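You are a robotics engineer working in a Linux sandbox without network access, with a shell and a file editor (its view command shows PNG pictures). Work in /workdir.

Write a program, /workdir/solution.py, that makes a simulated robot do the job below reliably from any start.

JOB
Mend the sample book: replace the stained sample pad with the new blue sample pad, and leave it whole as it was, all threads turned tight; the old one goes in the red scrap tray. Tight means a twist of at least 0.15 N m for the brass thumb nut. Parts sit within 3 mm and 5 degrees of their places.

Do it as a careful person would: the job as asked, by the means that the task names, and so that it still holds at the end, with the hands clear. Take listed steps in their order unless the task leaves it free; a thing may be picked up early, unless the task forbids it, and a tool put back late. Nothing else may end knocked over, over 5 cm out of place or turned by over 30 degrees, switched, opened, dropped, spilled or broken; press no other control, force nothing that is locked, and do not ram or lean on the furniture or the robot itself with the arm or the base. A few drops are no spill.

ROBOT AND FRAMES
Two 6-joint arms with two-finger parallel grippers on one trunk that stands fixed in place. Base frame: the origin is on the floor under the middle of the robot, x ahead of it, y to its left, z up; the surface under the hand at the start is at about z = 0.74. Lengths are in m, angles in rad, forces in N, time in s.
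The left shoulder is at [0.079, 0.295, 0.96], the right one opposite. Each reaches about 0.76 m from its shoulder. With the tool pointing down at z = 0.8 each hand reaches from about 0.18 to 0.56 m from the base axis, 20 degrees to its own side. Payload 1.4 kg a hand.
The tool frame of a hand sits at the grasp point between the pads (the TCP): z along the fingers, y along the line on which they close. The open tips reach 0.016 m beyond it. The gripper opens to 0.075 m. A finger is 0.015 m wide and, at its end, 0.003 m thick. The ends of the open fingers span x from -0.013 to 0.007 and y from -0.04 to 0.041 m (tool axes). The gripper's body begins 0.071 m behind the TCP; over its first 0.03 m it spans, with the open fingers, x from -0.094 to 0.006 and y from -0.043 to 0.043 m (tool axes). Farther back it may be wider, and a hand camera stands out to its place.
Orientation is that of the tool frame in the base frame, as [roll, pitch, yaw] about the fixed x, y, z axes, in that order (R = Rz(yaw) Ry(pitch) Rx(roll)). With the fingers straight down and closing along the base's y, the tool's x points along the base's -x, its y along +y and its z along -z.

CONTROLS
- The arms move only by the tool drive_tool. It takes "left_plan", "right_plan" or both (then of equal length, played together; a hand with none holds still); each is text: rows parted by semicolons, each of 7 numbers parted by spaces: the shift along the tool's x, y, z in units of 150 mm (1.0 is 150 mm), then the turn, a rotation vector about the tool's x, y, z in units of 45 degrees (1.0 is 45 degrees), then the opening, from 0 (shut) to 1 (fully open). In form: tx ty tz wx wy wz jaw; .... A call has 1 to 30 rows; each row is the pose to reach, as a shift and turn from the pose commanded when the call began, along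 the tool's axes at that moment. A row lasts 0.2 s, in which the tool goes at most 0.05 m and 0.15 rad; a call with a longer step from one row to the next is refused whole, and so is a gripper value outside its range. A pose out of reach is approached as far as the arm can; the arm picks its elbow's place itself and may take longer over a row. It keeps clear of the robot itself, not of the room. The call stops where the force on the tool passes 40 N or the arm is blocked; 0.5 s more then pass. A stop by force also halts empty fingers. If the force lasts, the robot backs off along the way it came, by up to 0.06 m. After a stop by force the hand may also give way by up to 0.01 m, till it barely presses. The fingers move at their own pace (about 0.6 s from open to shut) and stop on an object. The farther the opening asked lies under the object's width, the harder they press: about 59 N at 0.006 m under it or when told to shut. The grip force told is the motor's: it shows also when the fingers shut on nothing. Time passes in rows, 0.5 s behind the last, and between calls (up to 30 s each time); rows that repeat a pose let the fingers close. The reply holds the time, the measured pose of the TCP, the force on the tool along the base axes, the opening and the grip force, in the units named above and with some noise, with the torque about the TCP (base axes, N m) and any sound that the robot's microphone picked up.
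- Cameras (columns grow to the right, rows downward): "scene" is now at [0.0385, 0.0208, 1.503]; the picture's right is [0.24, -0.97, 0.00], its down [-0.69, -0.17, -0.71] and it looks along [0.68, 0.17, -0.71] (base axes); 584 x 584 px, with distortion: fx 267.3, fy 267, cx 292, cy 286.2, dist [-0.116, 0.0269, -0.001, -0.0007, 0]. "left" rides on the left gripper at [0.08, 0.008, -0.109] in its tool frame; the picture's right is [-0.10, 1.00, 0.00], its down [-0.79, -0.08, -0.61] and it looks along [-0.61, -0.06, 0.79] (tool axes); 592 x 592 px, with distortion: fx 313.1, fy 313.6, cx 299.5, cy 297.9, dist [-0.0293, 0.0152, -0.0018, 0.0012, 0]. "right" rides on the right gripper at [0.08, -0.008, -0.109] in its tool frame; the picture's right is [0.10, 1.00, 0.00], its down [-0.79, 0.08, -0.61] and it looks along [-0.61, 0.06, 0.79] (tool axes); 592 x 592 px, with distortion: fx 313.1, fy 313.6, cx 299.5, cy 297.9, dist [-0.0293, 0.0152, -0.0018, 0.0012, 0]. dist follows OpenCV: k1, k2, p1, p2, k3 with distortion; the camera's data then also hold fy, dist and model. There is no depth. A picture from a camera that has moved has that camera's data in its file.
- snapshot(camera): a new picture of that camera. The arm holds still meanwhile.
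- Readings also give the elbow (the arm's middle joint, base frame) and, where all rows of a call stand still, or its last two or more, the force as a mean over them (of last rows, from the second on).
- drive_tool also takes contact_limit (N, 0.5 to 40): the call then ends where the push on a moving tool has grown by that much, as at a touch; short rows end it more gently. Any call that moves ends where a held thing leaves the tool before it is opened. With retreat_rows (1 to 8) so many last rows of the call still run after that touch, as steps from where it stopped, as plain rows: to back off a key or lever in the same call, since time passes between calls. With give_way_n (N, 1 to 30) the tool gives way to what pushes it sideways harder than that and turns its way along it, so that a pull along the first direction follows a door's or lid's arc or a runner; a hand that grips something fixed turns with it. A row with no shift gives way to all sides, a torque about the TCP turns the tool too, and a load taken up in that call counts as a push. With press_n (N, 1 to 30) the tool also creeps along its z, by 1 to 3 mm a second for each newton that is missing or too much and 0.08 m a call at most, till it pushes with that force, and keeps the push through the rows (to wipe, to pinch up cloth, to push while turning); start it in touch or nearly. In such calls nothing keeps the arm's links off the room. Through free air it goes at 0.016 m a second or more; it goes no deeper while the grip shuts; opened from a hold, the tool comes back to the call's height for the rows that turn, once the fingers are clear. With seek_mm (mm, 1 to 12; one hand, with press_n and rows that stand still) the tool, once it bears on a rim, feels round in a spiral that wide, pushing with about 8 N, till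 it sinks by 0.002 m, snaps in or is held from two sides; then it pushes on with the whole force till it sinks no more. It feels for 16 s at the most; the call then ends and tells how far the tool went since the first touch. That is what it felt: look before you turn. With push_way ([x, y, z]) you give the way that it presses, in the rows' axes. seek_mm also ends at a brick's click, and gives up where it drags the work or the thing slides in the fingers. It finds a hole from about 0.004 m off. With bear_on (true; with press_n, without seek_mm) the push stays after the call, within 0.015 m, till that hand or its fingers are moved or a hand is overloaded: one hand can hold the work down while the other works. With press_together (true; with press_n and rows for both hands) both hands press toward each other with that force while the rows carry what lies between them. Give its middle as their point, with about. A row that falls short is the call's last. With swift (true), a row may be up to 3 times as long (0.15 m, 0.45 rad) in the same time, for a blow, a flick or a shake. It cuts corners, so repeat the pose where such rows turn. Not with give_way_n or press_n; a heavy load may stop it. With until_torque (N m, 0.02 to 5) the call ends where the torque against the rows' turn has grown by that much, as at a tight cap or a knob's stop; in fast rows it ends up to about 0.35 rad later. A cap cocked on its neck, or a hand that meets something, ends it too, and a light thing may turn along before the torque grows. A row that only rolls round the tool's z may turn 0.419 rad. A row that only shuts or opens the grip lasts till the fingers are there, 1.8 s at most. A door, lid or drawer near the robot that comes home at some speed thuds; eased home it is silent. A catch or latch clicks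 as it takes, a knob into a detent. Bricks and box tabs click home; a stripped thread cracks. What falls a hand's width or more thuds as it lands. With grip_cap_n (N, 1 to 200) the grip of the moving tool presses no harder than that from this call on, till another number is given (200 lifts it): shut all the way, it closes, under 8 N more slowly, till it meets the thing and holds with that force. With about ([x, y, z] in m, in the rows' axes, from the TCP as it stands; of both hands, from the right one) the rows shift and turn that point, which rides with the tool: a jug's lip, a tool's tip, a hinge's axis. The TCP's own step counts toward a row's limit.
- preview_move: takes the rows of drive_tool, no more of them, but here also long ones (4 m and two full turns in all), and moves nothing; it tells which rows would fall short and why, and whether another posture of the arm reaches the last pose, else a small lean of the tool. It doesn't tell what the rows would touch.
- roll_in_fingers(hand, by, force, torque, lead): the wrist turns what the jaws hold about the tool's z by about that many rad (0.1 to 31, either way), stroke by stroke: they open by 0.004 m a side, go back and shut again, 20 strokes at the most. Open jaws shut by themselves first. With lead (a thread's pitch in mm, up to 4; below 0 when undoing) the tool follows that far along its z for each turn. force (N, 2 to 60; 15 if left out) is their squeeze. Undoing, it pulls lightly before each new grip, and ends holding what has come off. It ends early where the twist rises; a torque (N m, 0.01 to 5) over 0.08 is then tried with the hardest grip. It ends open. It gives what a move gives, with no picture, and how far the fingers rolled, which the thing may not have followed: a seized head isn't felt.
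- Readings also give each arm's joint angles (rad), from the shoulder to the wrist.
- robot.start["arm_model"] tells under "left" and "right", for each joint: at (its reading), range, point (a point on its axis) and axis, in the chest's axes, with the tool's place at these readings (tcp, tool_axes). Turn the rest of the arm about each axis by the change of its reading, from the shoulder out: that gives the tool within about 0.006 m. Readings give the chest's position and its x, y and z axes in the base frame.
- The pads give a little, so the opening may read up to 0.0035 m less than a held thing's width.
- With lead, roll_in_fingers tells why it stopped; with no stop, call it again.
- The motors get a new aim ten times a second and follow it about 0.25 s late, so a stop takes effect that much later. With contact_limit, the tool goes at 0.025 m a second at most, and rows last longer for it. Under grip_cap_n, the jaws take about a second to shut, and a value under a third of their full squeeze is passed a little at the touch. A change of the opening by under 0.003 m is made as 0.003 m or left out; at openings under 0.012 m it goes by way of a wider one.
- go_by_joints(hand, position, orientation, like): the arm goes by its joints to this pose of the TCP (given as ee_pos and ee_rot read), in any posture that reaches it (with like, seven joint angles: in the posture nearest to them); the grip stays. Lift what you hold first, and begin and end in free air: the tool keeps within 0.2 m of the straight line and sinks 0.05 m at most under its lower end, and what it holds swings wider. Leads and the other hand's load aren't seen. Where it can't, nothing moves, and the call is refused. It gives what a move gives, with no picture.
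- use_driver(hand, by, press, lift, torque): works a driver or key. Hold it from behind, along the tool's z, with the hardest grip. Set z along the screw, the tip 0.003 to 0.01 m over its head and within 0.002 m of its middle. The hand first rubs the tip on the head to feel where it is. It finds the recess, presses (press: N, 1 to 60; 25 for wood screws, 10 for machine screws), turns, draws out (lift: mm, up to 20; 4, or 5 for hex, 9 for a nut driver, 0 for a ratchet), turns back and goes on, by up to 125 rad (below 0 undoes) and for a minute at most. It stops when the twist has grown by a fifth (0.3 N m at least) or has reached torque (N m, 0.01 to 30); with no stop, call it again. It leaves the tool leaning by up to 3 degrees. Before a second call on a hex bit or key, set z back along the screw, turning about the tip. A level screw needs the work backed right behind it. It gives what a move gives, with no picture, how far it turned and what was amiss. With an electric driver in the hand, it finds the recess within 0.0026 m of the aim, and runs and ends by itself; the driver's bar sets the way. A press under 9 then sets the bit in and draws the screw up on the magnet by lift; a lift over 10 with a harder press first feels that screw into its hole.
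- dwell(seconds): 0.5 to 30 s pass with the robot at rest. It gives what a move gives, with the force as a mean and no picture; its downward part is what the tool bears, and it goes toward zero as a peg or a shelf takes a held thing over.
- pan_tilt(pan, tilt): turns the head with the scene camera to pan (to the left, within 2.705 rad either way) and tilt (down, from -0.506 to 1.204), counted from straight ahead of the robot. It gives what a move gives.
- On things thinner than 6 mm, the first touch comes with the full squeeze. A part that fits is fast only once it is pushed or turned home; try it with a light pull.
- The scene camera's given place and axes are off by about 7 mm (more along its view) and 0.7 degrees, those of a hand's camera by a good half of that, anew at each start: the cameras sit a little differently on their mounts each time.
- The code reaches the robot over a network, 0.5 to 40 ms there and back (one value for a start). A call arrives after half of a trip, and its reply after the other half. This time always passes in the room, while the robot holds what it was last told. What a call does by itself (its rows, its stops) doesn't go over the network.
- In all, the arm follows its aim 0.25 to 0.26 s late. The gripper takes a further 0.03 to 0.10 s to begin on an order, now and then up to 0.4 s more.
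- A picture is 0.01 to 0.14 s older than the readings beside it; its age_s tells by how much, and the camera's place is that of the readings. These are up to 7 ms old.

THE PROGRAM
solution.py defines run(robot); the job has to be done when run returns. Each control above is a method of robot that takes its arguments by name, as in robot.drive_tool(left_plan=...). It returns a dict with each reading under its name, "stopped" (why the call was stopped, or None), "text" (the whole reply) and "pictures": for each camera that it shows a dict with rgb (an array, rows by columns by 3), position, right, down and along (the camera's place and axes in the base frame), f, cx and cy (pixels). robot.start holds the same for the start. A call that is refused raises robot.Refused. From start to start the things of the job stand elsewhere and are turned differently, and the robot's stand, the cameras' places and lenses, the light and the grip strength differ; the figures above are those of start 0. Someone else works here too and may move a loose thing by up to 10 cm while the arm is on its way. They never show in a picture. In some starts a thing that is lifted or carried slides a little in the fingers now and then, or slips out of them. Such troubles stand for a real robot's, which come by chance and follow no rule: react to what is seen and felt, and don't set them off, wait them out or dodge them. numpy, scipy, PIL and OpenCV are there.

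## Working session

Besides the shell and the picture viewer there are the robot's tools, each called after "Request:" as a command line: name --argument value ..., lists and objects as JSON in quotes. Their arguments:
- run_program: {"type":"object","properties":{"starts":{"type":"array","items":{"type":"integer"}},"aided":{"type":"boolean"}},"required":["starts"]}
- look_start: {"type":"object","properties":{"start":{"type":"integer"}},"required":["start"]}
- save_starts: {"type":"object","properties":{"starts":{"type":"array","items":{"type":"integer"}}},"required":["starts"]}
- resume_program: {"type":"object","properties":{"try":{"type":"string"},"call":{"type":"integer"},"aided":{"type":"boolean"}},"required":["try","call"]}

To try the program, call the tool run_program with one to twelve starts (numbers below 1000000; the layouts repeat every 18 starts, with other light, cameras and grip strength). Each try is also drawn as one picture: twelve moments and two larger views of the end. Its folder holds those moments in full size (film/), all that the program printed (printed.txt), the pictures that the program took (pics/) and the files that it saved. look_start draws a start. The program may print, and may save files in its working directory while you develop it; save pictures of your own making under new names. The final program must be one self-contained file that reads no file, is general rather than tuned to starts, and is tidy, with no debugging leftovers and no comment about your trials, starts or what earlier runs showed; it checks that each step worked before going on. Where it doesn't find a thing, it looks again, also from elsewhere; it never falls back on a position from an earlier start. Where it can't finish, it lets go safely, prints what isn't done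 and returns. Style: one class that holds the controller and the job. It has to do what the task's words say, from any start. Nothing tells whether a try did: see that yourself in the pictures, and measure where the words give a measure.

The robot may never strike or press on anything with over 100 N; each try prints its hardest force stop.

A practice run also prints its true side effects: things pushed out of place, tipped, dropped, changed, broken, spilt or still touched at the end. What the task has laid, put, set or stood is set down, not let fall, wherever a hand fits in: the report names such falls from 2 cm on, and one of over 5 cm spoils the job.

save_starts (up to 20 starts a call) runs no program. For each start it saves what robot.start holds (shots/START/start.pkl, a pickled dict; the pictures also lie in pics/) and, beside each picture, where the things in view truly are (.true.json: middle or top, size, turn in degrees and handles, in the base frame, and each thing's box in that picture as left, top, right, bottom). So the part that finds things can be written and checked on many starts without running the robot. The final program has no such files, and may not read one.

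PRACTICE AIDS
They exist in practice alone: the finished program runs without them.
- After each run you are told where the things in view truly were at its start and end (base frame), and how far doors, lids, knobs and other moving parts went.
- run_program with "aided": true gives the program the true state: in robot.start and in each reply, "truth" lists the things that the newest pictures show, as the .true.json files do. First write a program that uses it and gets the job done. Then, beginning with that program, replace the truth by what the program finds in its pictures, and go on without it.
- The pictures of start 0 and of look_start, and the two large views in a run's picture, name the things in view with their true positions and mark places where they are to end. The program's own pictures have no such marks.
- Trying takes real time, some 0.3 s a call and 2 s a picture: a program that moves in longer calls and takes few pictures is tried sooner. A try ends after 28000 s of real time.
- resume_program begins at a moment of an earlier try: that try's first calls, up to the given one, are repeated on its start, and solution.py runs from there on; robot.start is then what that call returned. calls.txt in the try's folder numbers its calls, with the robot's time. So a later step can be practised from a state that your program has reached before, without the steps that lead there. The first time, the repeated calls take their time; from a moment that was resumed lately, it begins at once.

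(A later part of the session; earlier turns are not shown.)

```bash
cd /workdir; cat dev/p3_ctl.py
```

```text
class Setback(Exception):
    """A step didn't go as it should."""


class Mender:
    """The controller of the arms, and the job."""

    def __init__(self, robot):
        self.robot = robot
        self.state = robot.start
        self.right, self.left = arm_geometry(robot.start, "right"), arm_geometry(robot.start, "left")
        for arm in (self.right, self.left):
            self.arm = arm                                      # the arm at work
            arm.errors, arm.shift = np.zeros(6), np.zeros(3)    # true minus read joint angles, and place
            arm.sent = self.reading()                           # the pose commanded, as the robot counts it
            arm.aim = self.reading()                            # the true pose that is meant by it
            arm.jaw, arm.push = OPEN, 0.0
            arm.mount = inv(arm.sent) @ view_of(robot.start["pictures"][arm.side]).pose
            arm.calibrated = False
        nut = (NUT_RADIUS, NUT_RADIUS, NUT_HEIGHT)
        self.nuts = [thing_of(name, nut, nut_model, coat(nut, BRASS, 0.009), hold=0.0025, least_share=0.22, most_tilt=0.5)
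                     for name in ("first nut", "second nut")]
        self.cover = thing_of("cover", COVER, cover_model, hold=0.0005, seat=COVER_SEAT, patches=[
            Patch(0.075, 0.002, 0.029, 0.008, WOOD), Patch(0.05, -0.023, -0.001, 0.008, LABEL)])
        self.green = thing_of("green pad", PAD, None, coat(PAD, GREEN, 0.012), seat=PAD_SEAT - PAD[2])
        self.old = thing_of("stained pad", PAD, pale_pad_model, coat(PAD, OCHRE, 0.008))
        self.new = thing_of("blue pad", PAD, blue_pad_model, coat(PAD, NAVY, 0.008), floors=(BOARD[2], 0.0))
        self.tray = thing_of("scrap tray", TRAY, tray_model, coat(TRAY, RED, 0.004, 0.026), blocks=tray_walls())
        self.board = thing_of("board", BOARD, None, coat(BOARD, OCHRE, 0.009), blocks=[block(*BOARD[:2], 0.016)])
        self.book = thing_of("book", (*COVER[:2], NUT_SEAT + THREAD + NUT_HEIGHT), None, None)
        self.things = [self.book, self.tray, self.board, self.new, self.old, self.cover, *self.nuts]
        self.note_book([self.green, self.old, self.cover], {0, 1})
        self.held, self.load = None, None       # the thing that is carried, and its pose in the hand
        self.free, self.inland = None, None     # maps of AREA: the bare table, and the distance to its edge
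        self.table_end = AREA[1][1]
        self.home, self.bench = None, None      # where the book lay, and where it is worked on
        self.screwed = [0.0, 0.0]               # how far the fingers have turned each nut down
        self.scrapped, self.tight = False, False

    def note_book(self, stack, posts):
        """Record which parts are in the book now, and which posts have their nuts."""
        self.stack, self.posts = stack, set(posts)
        part = stack[-1]
        top = part.seat + part.size[2]
        self.book.shape = book_model(top, sorted(posts))
        self.book.patches = [patch._replace(z=patch.z + part.seat) for patch in part.patches]
        self.book.blocks = [block(*COVER[:2], top)] + [
            block(NUT_RADIUS, NUT_RADIUS, self.book.size[2], place) if post in posts else block(0.004, 0.004, POST_TOP, place)
            for post, place in enumerate(POSTS)]
        self.book.hold = top - 0.018
        for fitted in stack + [self.nuts[post] for post in posts]:
            fitted.pose, fitted.astray = None, False

    # ------------------------------------------------------------ the hand's pose

    def read(self, name):
        return self.state[f"{self.arm.side}_{name}"]

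    def reading(self):
        return frame(self.read("ee_pos"), Rotation.from_euler("xyz", self.read("ee_rot")).as_rotvec())

    def corrected(self, reading, errors, shift):
        joints = joints_for(self.arm, reading)[0]
        return shifted(tool_for(self.arm, joints + errors) @ inv(tool_for(self.arm, joints)) @ reading, shift)

    def hand(self):
        """The true pose of the hand, as far as it is known."""
        return self.corrected(self.reading(), self.arm.errors, self.arm.shift)

    def bearing(self, pose):
        return np.arctan2(pose[1, 3] - self.arm.base[1], pose[0, 3] - self.arm.base[0])

    def distance(self, pose):
        return norm(pose[:2, 3] - self.arm.base[:2])

    def sag_at(self, pose):
        """How far the hand hangs under its aim while the shoulder is lifting it."""
        return 0.04 * self.distance(pose) ** 2

    def ahead(self, bearing, distance, height=0.0):
        return np.r_[self.arm.base[:2] + distance * np.array([np.cos(bearing), np.sin(bearing)]), TABLE + height]

    def nearer(self, pose, by):
        bearing = self.bearing(pose)
        return shifted(pose, (-by * np.cos(bearing), -by * np.sin(bearing), 0))

    def reachable(self, pose, margin=0.06):
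        joints, spare = joints_for(self.arm, shifted(pose, -self.arm.shift))
        joints = joints - self.arm.errors
        low, high = self.arm.limits.T
        return (spare > 0.006 + margin / 10 and (joints > low + margin).all() and (joints < high - margin).all()
                and not self.past_table_end(pose))

    def past_table_end(self, pose):
        """How far the hand or the forearm would stand out past the table's left end, where a wall may be."""
        outermost = max(apply(pose, hand_bulk(OPEN))[:, 1].max(), apply(pose, self.arm.wrist)[1] + 0.08)
        return max(0, outermost - self.table_end)

    def within_reach(self, pose, spare):
        """A pose drawn in until the arm has reach to spare: with the elbow straight, its readings can't be trusted."""
        arm = self.arm
        for _ in range(3):
            joints, left_over = joints_for(arm, shifted(pose, -arm.shift))
            excess = joints[0] - np.clip(joints[0], 0.05 - SWING, SWING - 0.05)
            pose = upright(arm.base, excess) @ frame(-arm.base) @ self.nearer(pose, max(0, spare - left_over))
        return pose

    def others(self, thing):
        return [other for other in self.things if other.pose is not None and other is not thing]

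    def bulk(self):
        """Points that fill the hand and its load."""
        between = points_in([apply(self.load, corners_of(self.held))]) if self.held else hand_bulk(0)
        return np.vstack([hand_bulk(OPEN), between])

    def ground(self, points):
        return np.max([top_under(other, points) for other in self.others(None)], 0)

    def room_for(self, poses, but=None, bulk=None):
        """The least distance from the hand and its load, at these poses, to the things on the table."""
        bulk = self.bulk() if bulk is None else bulk
        points = np.vstack([apply(pose, bulk) for pose in poses])
        points = points[points[:, 2] < TABLE + 0.12]
        beside_board = but is not None and but is not self.book and lies_low(but)
        return min([gap_to(other, points).min(initial=1) for other in self.others(but)
                    if beside_board or other is not self.board] + [1])

    def clear_of_trunk(self, pose):
        """Whether the hand can come down to pose without meeting the robot's body; near it, the robot is asked."""
        if apply(pose, hand_bulk(OPEN))[:, 0].min() > 0.185:
            return True
        above, goal = (self.command_for(shifted(pose, (-0.008, 0, z))) for z in (0.04, 0))
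        rows = self.path(self.arm.sent, above, 0.1, 0.6) + [goal]
        return "would meet" not in self.robot.preview_move(**self.plan_for(rows))["text"]

    def possible(self, pose, thing, opening=None):
        """Whether the hand can come down on a thing, or with it, to pose."""
        if not (pose[2, 2] < -0.45 and self.reachable(pose) and self.reachable(raised(pose, 0.02))):
            return False
        bulk = hand_bulk(min(OPEN, 2 * thing.size[1] + 0.021) if opening is None else opening)
        bulk = bulk.clip(None, (1, 1, TIP - 0.01))      # the fingertips may touch what lies beneath
        return ((apply(pose, bulk)[:, 2] > TABLE + np.where(bulk[:, 2] < -0.03, 0.012, 0.001)).all()
                and self.room_for([pose, withdrawn(pose, 0.015)], thing, bulk) > 0.003 and self.clear_of_trunk(pose))

    # ------------------------------------------------------------ moving

    def command_for(self, pose):
        """What to ask of the robot, within its joints' limits, for the hand to be at pose and push as it should."""
        arm = self.arm
        joints = joints_for(arm, shifted(self.within_reach(pose, 0.009), -arm.shift))[0]
        if arm.push:
            levers = [(tool_for(arm, joints + step) - tool_for(arm, joints))[2, 3] / 1e-4 for step in np.eye(6) * 1e-4]
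            joints = joints - arm.push * np.array(levers) / STIFFNESS
        low, high = arm.limits.T
        return tool_for(arm, np.clip(joints - arm.errors, low + 0.03, high - 0.03))

    def plan_for(self, commands):
        arm, units = self.arm, np.repeat([0.15, np.pi / 4], 3)
        rows = [np.r_[twist(inv(arm.sent) @ pose) / units, arm.jaw / OPEN] for pose in commands]
        return {arm.side + "_plan": "; ".join(" ".join(f"{value:.6f}" for value in row) for row in rows)}

    def drive(self, path, **options):
        """Send the hand along a path of true poses."""
        arm, poses = self.arm, [self.arm.sent]
        for pose in path:
            start, goal = poses[-1], self.command_for(pose)
            change = twist(inv(start) @ goal)
            poses += [goal] if norm(change[:3]) < 0.045 and norm(change[3:]) < 0.145 else self.path(start, goal)
        for first in range(1, len(poses), 22):
            part = poses[first:first + 22]
            self.state = self.robot.drive_tool(**self.plan_for(part), **options)
            arm.sent = part[-1]
            lag = twist(inv(arm.sent) @ self.reading())
            if self.state["stopped"] or norm(lag[:3]) + 0.1 * norm(lag[3:]) > 0.045 + 0.008 * arm.push:
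                arm.sent, arm.aim, arm.push = self.reading(), self.hand(), 0.0
                reason, self.state = self.state["stopped"], self.robot.dwell(seconds=1)
                self.check_load()
                raise Setback(f"the {arm.side} arm stopped short: {reason or 'it was held back'}")
        arm.aim = path[-1]
        self.check_load()

    def check_load(self):
        thing = self.held
        if thing and self.read("opening") < thing.size[1]:
            thing.pose, thing.astray, self.held = self.hand() @ self.load, True, None
            raise Setback(f"the {thing.name} slipped out of the fingers")

    def path(self, start, goal, step=0.025, turn=0.13):
        """A straight line, on which the wrist turns the way that its joints allow."""
        a, b = joints_for(self.arm, start)[0], joints_for(self.arm, goal)[0]
        change = b - a
        swing = abs(change[5] - change[0]) + abs(change[1:4].sum()) + abs(change[4])
        swing += abs(change[0]) * max(norm(start[:2, 2]), norm(goal[:2, 2]))
        count = int(np.ceil(max(norm((goal - start)[:3, 3]) / step, swing / turn, 1)))
        poses = []
        for share in np.arange(1, count) / count:
            pose = tool_for(self.arm, a + share * change)
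            pose[:3, 3] = start[:3, 3] + share * (goal - start)[:3, 3]
            poses.append(pose)
        return poses + [goal]

    def move(self, *goals, step=0.025):
        starts = (self.arm.aim,) + goals
        self.drive([pose for a, b in zip(starts, goals) for pose in self.path(a, b, step)])

    def travel(self, goal):
        """Go up, over and down to goal, no higher than what is in the way demands."""
        for height in TABLE + np.arange(0.05, 0.16, 0.008):
            a, b = (at_height(pose, max(pose[2, 3], height)) for pose in (self.arm.aim, goal))
            if self.room_for([a] + self.path(a, b)) > 0.01 + self.sag_at(a):
                break
        self.move(a, a, b, b, goal, step=0.02)

    def skim(self, *corners):
        """A path past corners on which the hand and its load just clear the table and the things on it."""
        line = [corners[0]] + [pose for a, b in zip(corners, corners[1:]) for pose in self.path(a, b, 0.012)]
        bulk, heights = self.bulk(), []
        for pose in line:
            points = apply(pose, bulk)
            heights.append(pose[2, 3] + (self.ground(points) + 0.014 - points[:, 2]).max())
        line = [at_height(pose, max(heights[max(0, index - 1):index + 2])) for index, pose in enumerate(line)]
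        lifting = np.diff([joints_for(self.arm, pose)[0][1] for pose in line], prepend=np.pi) < 0
        return [raised(pose, lifts * self.sag_at(pose)) for pose, lifts in zip(line, lifting)]

    def carry(self, goal):
        """Take the load to goal by the lowest of several ways."""
        start, way = self.arm.aim, (goal - self.arm.aim)[:3, 3]
        line = self.path(start, goal)
        aside = np.cross(way, (0, 0, 1)) / 3
        vias = [shifted(goal, -way), shifted(start, way)] + [shifted(line[len(line) // 2], by) for by in (aside, -aside)]
        routes = [self.skim(start, goal)] + [self.skim(start, via, goal) for via in vias if self.reachable(via)
                                             and self.over_table(via[None, :3, 3], 0.09)[0]]
        route = min(routes, key=lambda route: sum(
            (pose @ self.load)[2, 3] - TABLE + 0.3 * max(0, self.distance(pose) - 0.45) for pose in route))
        self.move(route[0], *route, route[-1], goal, step=0.0125)

    def settle(self, goal, within=(0.0007, 0.0007, 0.001), tries=6):
        """Aim off until the hand, which friction holds back, has come to goal."""
        for _ in range(tries):
            miss = (goal - self.hand())[:3, 3]
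            if (np.abs(miss) < within).all():
                break
            lead = (self.arm.aim - goal)[:3, 3] + miss * (0.7, 0.7, 0.9)
            self.move(shifted(goal, lead.clip((-0.016, -0.016, -0.008), 0.016)))

    def go(self, goal):
        self.move(goal, step=0.008)
        self.settle(goal)

    def set_jaws(self, opening, force=200):
        self.arm.jaw = opening
        self.drive([self.arm.aim], grip_cap_n=force)

    def bear_down(self, force):
        for self.arm.push in np.linspace(self.arm.push, force, 4)[1:]:
            self.drive([self.arm.aim])

    def park(self):
        bearing = 0.25 * np.sign(self.arm.base[1])
        self.travel(hand_pose(self.ahead(bearing, 0.24, 0.2), bearing))

    def use(self, arm):
        if arm is not self.arm:
            self.park()
            self.arm = arm

    # ------------------------------------------------------------ looking

    def hand_view(self):
        side = self.arm.side
        view = view_of(self.robot.snapshot(camera=side)["pictures"][side])
        view.hand = self.hand()
        view.pose = view.hand @ self.arm.mount
        view.hidden = hull_mask(view, view.hand, gripper_solids(self.read("opening")))
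        return view

    def view_past_load(self):
        """A picture that also tells how the held thing sits in the fingers now."""
        view, thing = self.hand_view(), self.held
        play = np.array([0.003, 0.001, 0.001, 0.003, 0.04, 0.01])
< truncated lines 281-412 >
...ins = [(nut, self.book.pose @ frame(POSTS[post] + (0, 0, NUT_SEAT + 0.001)) if post in self.posts else nut.pose)
                     for post, nut in enumerate(self.nuts) if nut is not thing]
        solids = [apply(pose, corners_of(twin)) for twin, pose in twins if pose is not None]
        solids = [corners for corners in solids if apply(inv(view.pose), corners)[:, 2].min() > 0.02]
        return Record(**{**vars(view), "hidden": view.hidden | hull_mask(view, np.eye(4), solids)})

    def matches_in(self, views, thing, grid=None, floor=None):
        grid = (grid_over(AREA) if grid is None else grid) + (0, 0, thing.floors[0] if floor is None else floor)
        matches = [match for view in views for match in spot(self.without_twins(view, thing), thing, grid, self.over_table(grid))]
        return sorted(matches, key=lambda match: -match.score)

    def find(self, thing):
        """Look closely at a thing; if it isn't there, search the table for it."""
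        if thing.pose is not None and self.inspect(thing):
            return
        tried, last = [], thing.pose
        for match in self.matches_in(self.survey(), thing):
            if len(tried) < 4 and all(apart(match.pose, pose) > 0.04 for pose in tried):
                tried.append(match.pose)
                thing.pose = match.pose
                if self.inspect(thing):
                    return
        thing.pose = None if last is None else levelled(last, TABLE)
        thing.astray = not thing.astray and thing not in (self.book, self.tray)     # look the other way next time
        raise Setback(f"the {thing.name} can't be found")

    def calibrate_mount(self):
        """Find where the camera sits on the hand, from the outline of the open fingers."""
        for turn in (0, 0.8, -1.6):
            self.move(self.arm.aim @ upright((0, 0, 0), turn))
            view = self.hand_view()
            view.pose, view.hidden = self.arm.mount, None
            fit = fit_edges(view, np.eye(4), finger_model(self.read("opening")), doubt_of(0.004, 0.005, 0.006, 0.006))
            if fit.share > 0.6:
                self.arm.mount = inv(fit.pose) @ self.arm.mount
                return
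        raise Setback(f"the {self.arm.side} camera doesn't see its fingers")

    def calibrate_joints(self, thing):
        """Look at a thing that lies on the table from several sides and solve for the joints' errors."""
        arm, sights, place = self.arm, [], levelled(thing.pose, TABLE)
        for side, pitch, distance in ((-1.4, 0, 0.06), (-0.7, 0.35, 0.09), (0, 0, 0.06), (0, 0.5, 0.06),
                                      (0.7, 0.35, 0.09), (1.4, 0, 0.06)):
            self.travel(self.viewpoint(thing, side, pitch, distance))
            view = self.hand_view()
            doubt = doubt_of(0.008, 0.005, 0.04, 0.06, (inv(place) @ view.hand)[:3, 3])
            fit = fit_edges(view, thing.pose, thing.shape, doubt)
            if fit.share > 0.45 and fit.count > 22:
                held = inv(fit.pose) @ view.hand
                noise = 4 * inv(fit.firmness) + doubt_of(0.0008, 0.0005, 0.004, 0.003, held[:3, 3])
                sights.append((self.reading(), held, np.linalg.cholesky(inv(noise)).T))
        if len(sights) < 4:
            raise Setback(f"the {thing.name} wasn't seen well from all sides")

        def unpack(values):
            return values[:6], values[6:9], place @ upright((*values[9:11], 0), values[11])

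        def misfit(values):
            errors, shift, pose = unpack(values)
            terms = [weight @ twist(inv(pose) @ self.corrected(read, errors, shift) @ inv(held))
                     for read, held, weight in sights]
            drift = (self.corrected(middle, errors, shift) - middle)[:3, 3]
            return np.concatenate(terms + [values / spread, drift / 0.003])

        middle = hand_pose(self.ahead(0, 0.35, 0.2), 0)
        spread = np.array([0.01, 0.015, 0.025, 0.05, 0.03, 0.08, 0.03, 0.03, 0.003, 0.03, 0.03, 0.1])
        solution = least_squares(misfit, np.zeros(12), x_scale=spread, loss="soft_l1", f_scale=2)
        if solution.cost > 150:
            raise Setback(f"the views of the {thing.name} don't agree")
        arm.errors, arm.shift, thing.pose = unpack(solution.x)
        arm.aim, arm.calibrated = self.corrected(arm.sent, arm.errors, arm.shift), True
        print('calib', len(sights), np.degrees(arm.errors).round(2), solution.x[6:].round(4), solution.cost)  #DBG

    # ------------------------------------------------------------ handling

    def free_spots(self, thing, near, yaws):
        """Poses on the bare table that leave room round a thing, the nearest first."""
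        grid, free = grid_over(AREA), self.free.copy()
        length, width, _ = thing.size
        if thing is self.book:
            free[gap_to(thing, grid) < 0.03] = 1
        for other in self.others(thing):
            free[gap_to(other, grid) < (0.035 if other is self.book else 0.005)] = 0
        room = cv2.distanceTransform(free, cv2.DIST_L2, 5) * CELL - width - 0.025
        places = grid[::3, ::3][room[::3, ::3] > 0]
        for place in places[np.argsort(norm(places - near, axis=1))]:
            for yaw in yaws:
                pose = upright(place, yaw)
                ends = apply(pose, np.outer((-1, 1), (length - width / 2, 0, 0)))
                if sample(room, cells_of(ends)).min() > 0:
                    yield pose

    def rest_spots(self, thing):
        """Where a part can wait: the pads between the arms, the others on the outer side."""
        near = np.array([0.34, -0.02, TABLE]) if thing.size == PAD else self.ahead(0.2, 0.28)
        return list(islice(self.free_spots(thing, near, np.pi / 4 * np.array([-2, 2, -3, 1, -1, 3, 0, 4])), 400))

    def choose_grip(self, thing, goals, grips=grips_on):
        """The first grip that the hand can take and bring to one of goals, with that goal; or None."""
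        for grip in grips(thing):
            if self.possible(thing.pose @ grip, thing):
                for goal in goals:
                    if self.possible(goal @ grip, thing) and self.reachable(raised(goal @ grip, 0.04)):
                        return grip, goal
        return None

    def reach_for(self, thing, grip, width):
        """Come down on a thing, correcting by sight, until it is between the fingers."""
        above = withdrawn(thing.pose @ grip, 0.03)
        if apart(self.arm.aim, above) > 0.012 or norm(twist(inv(self.arm.aim) @ above)[3:]) > 0.3:
            self.travel(above)
        self.arm.jaw = min(OPEN, width + 0.021)
        for _ in range(3):
            if tilt_of(thing.pose) < thing.most_tilt and self.in_plain_sight(thing):
                self.track(thing)
            goal = thing.pose @ grip
            if norm((goal - self.hand())[:3, 3]) < 0.002:
                break
            if (self.hand() - goal)[2, 3] > 0.012:
                self.move(withdrawn(goal, norm((self.arm.aim - goal)[:3, 3])), goal, step=0.008)
            self.settle(goal)
        if (self.hand() - goal)[2, 3] > 0.005 + 0.01 * abs(goal[2, 1]):
            raise Setback(f"the fingers didn't get down to the {thing.name}")

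    def shut_on(self, width, force=200):
        self.set_jaws(0, force)
        if abs(self.read("opening") - width + 0.001) > 0.004:
            raise Setback("the fingers didn't get a proper grip")

    def close_on(self, thing, grip, width, force=200):
        self.reach_for(thing, grip, width)
        self.shut_on(width, force)

    def take_up(self, thing, pose):
        """Count a gripped thing as carried; the fingers have centred it between them."""
        load = inv(self.hand()) @ pose
        load[1, 3] = 0
        self.held, self.load, thing.pose = thing, load, None

    def pick(self, thing, grip):
        """Lift a thing a little, and see that it sits well in the fingers."""
        self.close_on(thing, grip, 2 * thing.size[1])
        place = thing.pose
        self.take_up(thing, place)
        before = self.load
        self.move(raised(self.arm.aim, 0.018), step=0.006)
        if tilt_of(place) < thing.most_tilt:
            self.view_past_load()
        if tilt_of(place) < 0.1 and (self.load - before)[2, 3] > 0.004:
            self.set_down(place)
            raise Setback(f"the {thing.name} slid toward the fingertips")

    def let_go(self):
        """Stop bearing down, and open the fingers."""
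        if self.held:
            self.held.pose, self.held = self.hand() @ self.load, None
        if self.arm.push:
            self.bear_down(0)
        elif (self.hand() - self.arm.aim)[2, 3] > 0.002:
            self.move(at_height(self.arm.aim, self.hand()[2, 3] - 0.001), step=0.005)
        self.set_jaws(min(OPEN, self.read("opening") + 0.021))

    def set_down(self, goal, onto=None):
        """Lower the held thing to goal until it bears, and let go; goal moves with the thing onto."""
        thing = self.held
        self.carry(raised(goal @ inv(self.load), 0.04 if onto is self.tray else 0.015))
        if onto:
            relative = inv(onto.pose) @ goal
            self.track(onto, self.view_past_load())
            goal = levelled(onto.pose @ relative)
        pose = goal @ inv(self.load)
        self.settle(at_height(pose, self.hand()[2, 3]), (0.002, 0.002, 0.005))
        for depth in (0.002, 0.006, 0.01):
            self.move(at_height(shifted(pose, (self.arm.aim - pose)[:3, 3]), pose[2, 3] - depth), step=0.004)
            if (self.hand() - self.arm.aim)[2, 3] > 0.0045:
                break
        self.let_go()
        thing.pose = shifted(goal, (thing.pose - goal)[:3, 3] * (1, 1, 0))
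        self.move(raised(self.arm.aim, 0.035), step=0.01)

    def put_aside(self):
        """Lay the held thing on a free spot or, failing that, on what lies under it."""
        thing, here = self.held, self.hand() @ self.load
        corners = apply(here, corners_of(thing))
        beneath = raised(here, (self.ground(corners) - corners[:, 2]).max())
        self.set_down(next((goal for goal in self.rest_spots(thing) if self.possible(goal @ inv(self.load), thing)), beneath))

    def rake(self, thing):
        """Reach over a thing with shut fingers and draw its nearer end toward the robot; False if there is no room."""
        length, width, _ = thing.size
        end, side = np.sign(apply(inv(thing.pose), self.arm.base)[:2])
        body = points_in([corners_of(thing)])
        pulls = list(takewhile(lambda by: self.room_for([self.nearer(thing.pose, by)], thing, body) > 0, (0.02, 0.04, 0.06)))
        tips = ((thing.pose @ frame((end * share * length, -side * (width + 0.008 + 0.012 * pitch), 0.003)), pitch)
                for share in (0.5 if tilt_of(thing.pose) < 0.1 else 0.3, 0.8) for pitch in np.arange(0, 1.06, 0.07))
        poses = (hand_pose(tip[:3, 3], self.bearing(tip), pitch) @ upright((0, 0, -TIP), roll * np.pi / 2)
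                 for tip, pitch in tips for roll in (1, -1))
        pose = next((pose for pose in poses if self.possible(pose, thing, 0)), None)
        if pose is None or not pulls:
            return False
        relative, above = inv(thing.pose) @ pose, raised(pose, thing.size[2] + 0.02)
        while self.room_for([above], thing) < 0.01:
            above = raised(above, 0.005)
        self.travel(above)
        if not thing.astray:
            self.track(thing)
        pose = shifted(pose, (thing.pose @ relative - pose)[:3, 3])
        self.set_jaws(0)
        self.go(pose)
        for by in pulls:
            lead = (self.arm.aim - self.hand())[2, 3]
            self.move(raised(self.nearer(pose, by), np.clip(lead, -0.006, 0.01)), step=0.004)
        self.move(raised(self.nearer(self.hand(), -0.006), 0.04), step=0.008)
        return True

    def drag_clear(self, thing):
        """Press the shut fingers on a thing and draw it away from what hems it in; False if they can't get at it."""
        body = apply(thing.pose, points_in([corners_of(thing)]))
        tip = apply(thing.pose, (0, 0, thing.size[2] / 2))
        tip[2] = min(tip[2] + thing.size[2] / 2 / max(abs(thing.pose[2, 2]), 0.01), body[:, 2].max())
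        ways = np.array([0, 1, -1, 2, -2, 3, -3, 4]) * np.pi / 4
        poses = (hand_pose(tip, self.bearing(frame(tip)) + way, lean) @ upright((0, 0, -TIP), way + roll / 1.5)
                 for lean, way, roll in product((0, 0.25, 0.45), ways, ways))
        pose = next((pose for pose in poses if self.possible(pose, thing, 0)), None)
        if pose is None:
            return False

        def merit(by):
            room = sum(min(0.04, self.room_for([frame(share * by)], thing, body)) for share in (0.3, 1))
            return room - 0.1 * norm(tip + by - self.ahead(self.bearing(pose) / 2, 0.33))

        by = max((apply(upright((0, 0, 0), way), (0.035, 0, 0)) for way in np.arange(24) * np.pi / 12), key=merit)
        self.set_jaws(0)
        self.travel(raised(pose, 0.025))
        self.go(raised(pose, 0.002))
        self.move(raised(self.arm.aim, -0.002))
        self.bear_down(5)
        for _ in range(3):
            self.move(at_height(shifted(self.arm.aim, 0.45 * by), self.hand()[2, 3]), step=0.003)
            show(self, '   drag')  #DBG
        self.move(self.hand(), step=0.005)
        self.bear_down(0)
        self.move(raised(self.arm.aim, 0.04), step=0.008)
        thing.pose = shifted(thing.pose, by)
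        return True

    def bring_into_the_open(self, thing):
        """Shift a thing that can't be gripped where it lies, or the book that hems it in."""
        book, middle = levelled(self.book.pose, TABLE), apply(thing.pose, (0, 0, thing.size[2] / 2))
        place = apply(inv(book), middle)
        beyond = place[:2] - place[:2].clip(np.negative(COVER[:2]), COVER[:2])
        if thing in self.nuts and 0.003 < norm(beyond) < 0.04:
            self.slide_book(book @ frame((*(-0.035 * beyond / norm(beyond)), 0)))
        elif not (self.distance(thing.pose) > 0.48 and self.rake(thing) or self.drag_clear(thing) or self.rake(thing)):
            raise Setback(f"the {thing.name} can't be got at")

    def plan_carry(self, thing, goals):
        """Find a thing, bring it where it can be gripped, and choose a grip and one of the poses that goals(thing) gives."""
        for _ in range(6):
            self.find(thing)
            choice = self.choose_grip(thing, goals(thing))
            if choice:
                return choice
            self.bring_into_the_open(thing)
        raise Setback(f"the {thing.name} can't be gripped where it lies")

    def pick_squarely(self, part):
        """Pick a part up by its middle with the hand upright, first laying it where that can be done."""
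        for _ in range(4):
            grip, goal = self.plan_carry(part, self.rest_spots)
            self.pick(part, grip)
            if norm(grip[:2, 3]) < 0.005 and grip[2, 2] < -0.999:
                return
            self.set_down(goal)
        raise Setback(f"the {part.name} can't be gripped squarely")
```

```bash
cd /workdir; sed -n 275,416p dev/p3_ctl.py
```

```text
        return view

    def view_past_load(self):
        """A picture that also tells how the held thing sits in the fingers now."""
        view, thing = self.hand_view(), self.held
        play = np.array([0.003, 0.001, 0.001, 0.003, 0.04, 0.01])
        doubts = [doubt_of(0.002, 0.0003, 0.002, 0.001)] if thing in self.nuts else [
            np.diag(play ** 2), np.diag((play * (2.5, 1, 5, 1, 2.5, 1)) ** 2)]
        fits = [fit_edges(view, view.hand @ self.load, thing.shape, doubt) for doubt in doubts]
        fit = fits[-1] if fits[-1].share > fits[0].share + 0.04 else fits[0]
        if fit.share < 0.7 * thing.least_share:
            raise Setback(f"the {thing.name} has shifted in the fingers")
        self.load = inv(view.hand) @ fit.pose
        view.hidden |= hull_mask(view, fit.pose, [corners_of(thing)])
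        return view

    def in_plain_sight(self, thing):
        ray = np.linspace((self.hand() @ self.arm.mount)[:3, 3], apply(thing.pose, (0, 0, thing.size[2] / 2)), 60)
        return self.room_for([np.eye(4)], thing, ray) > 0

    def doubt_about(self, thing):
        """How far off a thing that lies level may be seen; a nut is too small to show its height."""
        if not self.arm.calibrated:
            return doubt_of(0.006, 0.007, 0.045, 0.06, (0, 0, thing.hold))
        if thing in self.nuts:
            return doubt_of(0.004, 0.0003, 0.002, 0.001)
        if thing is self.tray:
            return doubt_of(0.012, 0.002, 0.01, 0.05)
        if thing is self.book and self.cover not in self.stack:
            return doubt_of(0.004, 0.0005, 0.004, 0.04, (0, 0, thing.hold))
        return doubt_of(0.004, 0.002, 0.01, 0.04, (0, 0, thing.hold))

    def track(self, thing, view=None):
        """Refine the pose of a thing that should still lie where it was."""
        guess = levelled(thing.pose, TABLE) if thing is self.book else thing.pose
        fit = fit_edges(view or self.hand_view(), guess, thing.shape, self.doubt_about(thing))
        if fit.share < 0.8 * thing.least_share:
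            raise Setback(f"the {thing.name} isn't where it was")
        thing.pose = fit.pose

    def recognise(self, thing, view):
        """Find a thing anywhere near its last place in a close picture; False if it isn't there."""
        grid = grid_over(thing.pose[:2, 3, None] + (-0.2, 0.2))
        guesses = [match.pose for floor in thing.floors for match in self.matches_in([view], thing, grid, floor)[:2]]
        fits = [fit_edges(view, guess, thing.shape, self.doubt_about(thing)) for guess in guesses + [thing.pose]]
        if thing.size == PAD:
            guesses = [right_way_round(view, fit.pose, PAD[2]) for fit in fits if fit.share > 0.15]
            fits = [fit_edges(view, guess, thing.shape, doubt) for guess in guesses
                    for doubt in (self.doubt_about(thing), doubt_of(0.005, 0.005, 0.1, 0.05))]
        fits = [fit for fit in fits if fit.share > thing.least_share]
        if fits:
            thing.pose = max(fits, key=lambda fit: fit.share * fit.count).pose
            if thing is self.book and self.cover not in self.stack and thing.pose[:, 0] @ self.bench[:, 0] < 0:
                thing.pose = thing.pose @ upright((0, 0, 0), np.pi)     # an open book has the same edges both ways
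        return bool(fits)

    def make_out(self, thing, views):
        """Find a thing that is astray near its last place, in pictures from several sides; False if it isn't there."""
        pose, fill = fit_solid([self.without_twins(view, thing) for view in views], thing, self.over_table)
        print('    solid', thing.name, f'{fill:.2f}', (apply(pose, (0, 0, thing.size[2] / 2)) * 1e3).round(1), f'{np.degrees(yaw_of(pose)):.0f} {np.degrees(tilt_of(pose)):.0f}'); keep_views(self, thing, views)  #DBG
        if fill < 0.42:
            return False
        if thing in self.nuts:
            thing.pose = resting_nut(pose, views)
            return True
        if pose[2, 2] < 0:
            pose = pose @ frame((0, 0, thing.size[2]), (0, np.pi, 0))
        doubt = doubt_of(0.004, 0.004, 0.08, 0.04)
        fits = [[fit_edges(view, pose @ upright((0, 0, 0), yaw), thing.shape, doubt) for view in views] for yaw in (0, np.pi)]
        fit = max(max(fits, key=lambda group: sum(fit.count for fit in group)), key=lambda fit: fit.share * fit.count)
        if fit.share > thing.least_share:
            thing.pose = fit.pose
        return fit.share > thing.least_share

    def viewpoint(self, thing, side=0.0, pitch=None, distance=None):
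        """A pose from which the camera has a thing in full view, with the hand clear of everything."""
        top = raised(thing.pose, thing.patches[0].z)
        back = frame((0, 0, -(distance or 0.025 + (3 if thing.astray else 2) * thing.size[1])))
        leans = [0.3, 0.2] * thing.astray + [0, 0.1, 0.2, 0.3, 0.4, 0.5, 0.6] if pitch is None else [pitch]
        poses = [hand_pose(top[:3, 3], self.bearing(top) + side, lean) @ back for lean in leans]
        last_resort = poses[-1 if self.distance(top) > 0.4 else np.argmin(leans)]
        pose = next((pose for pose in poses if self.reachable(pose, 0.15) and self.clear_of_trunk(pose)), last_resort)
        for _ in range(40):
            pose = self.within_reach(shifted(pose, (0, -self.past_table_end(pose), 0)), 0.02)
            if self.room_for([pose]) < 0.02:
                pose = raised(pose, 0.005)
            elif self.clear_of_trunk(pose):
                break
            else:
                pose = shifted(pose, (0.012, 0, 0))
        return pose

    def look_at(self, thing, side=0.0):
        self.travel(self.viewpoint(thing, side))
        if self.arm.jaw < OPEN:
            self.set_jaws(OPEN)
        return self.hand_view()

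    def inspect(self, thing):
        """Look for a thing close up at its last place; False if it isn't there."""
        for _ in range(3):
            before = thing.pose
            views = [self.look_at(thing, side) for side in ((-1.5, 0, 1.5) if thing.astray else (0,))]
            found = self.make_out(thing, views) if thing.astray else self.recognise(thing, *views)
            if apart(before, thing.pose) < 0.04:
                break
        if thing in self.nuts and abs(thing.pose[2, 2]) > 0.99:     # so that some grips on it run along the book's sides
            turn = wrap(4 * yaw_of(self.book.pose)) / 4 - yaw_of(thing.pose)
            thing.pose = thing.pose @ upright((0, 0, 0), turn * np.sign(thing.pose[2, 2]))
        if thing is self.new and lies_low(thing):                   # the board is bare then, and may be in the way
            matches = self.matches_in(views, self.board)
            self.board.pose = next((match.pose for match in matches if match.score > 0.55), self.board.pose)
        return found

    def survey(self):
        """Look over the table from above, and map where it is bare."""
        grid, views, outward = grid_over(AREA), [], np.sign(self.arm.base[1])
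        free = np.zeros(grid.shape[:2], bool)
        for bearing, pitch in ((-0.8, 0.15), (-0.55, 0.45), (-0.25, 0.15), (0.05, 0.45), (0.25, 0.15)):
            self.travel(hand_pose(self.ahead(outward * bearing, 0.29, 0.3), outward * bearing, pitch))
            views.append(self.hand_view())
            colours, seen = top_view(views[-1], grid)
            free |= seen & (cv2.blur(likeness(colours, MAT), (3, 3)) > 0.5)
        self.free = cv2.morphologyEx(free.astype(np.uint8), cv2.MORPH_OPEN, np.ones((5, 5), np.uint8))
        table = cv2.fillConvexPoly(self.free.copy(), cv2.convexHull(cv2.findNonZero(self.free)), 1)
        self.inland = cv2.distanceTransform(table, cv2.DIST_L2, 5) * CELL
        if self.arm is self.left:
            self.table_end = grid[table > 0][:, 1].max()
        return views

    def over_table(self, points, margin=0.006):
        return sample(self.inland, cells_of(points)) > margin

    def without_twins(self, view, thing):
        """A view in which the other things that have a thing's colours count as hidden."""
        twins = [(self.board, self.board.pose)] if thing is self.old else []
        if thing in self.nuts:
            twins = [(nut, self.book.pose @ frame(POSTS[post] + (0, 0, NUT_SEAT + 0.001)) if post in self.posts else nut.pose)
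                     for post, nut in enumerate(self.nuts) if nut is not thing]
        solids = [apply(pose, corners_of(twin)) for twin, pose in twins if pose is not None]
        solids = [corners for corners in solids if apply(inv(view.pose), corners)[:, 2].min() > 0.02]
        return Record(**{**vars(view), "hidden": view.hidden | hull_mask(view, np.eye(4), solids)})
```

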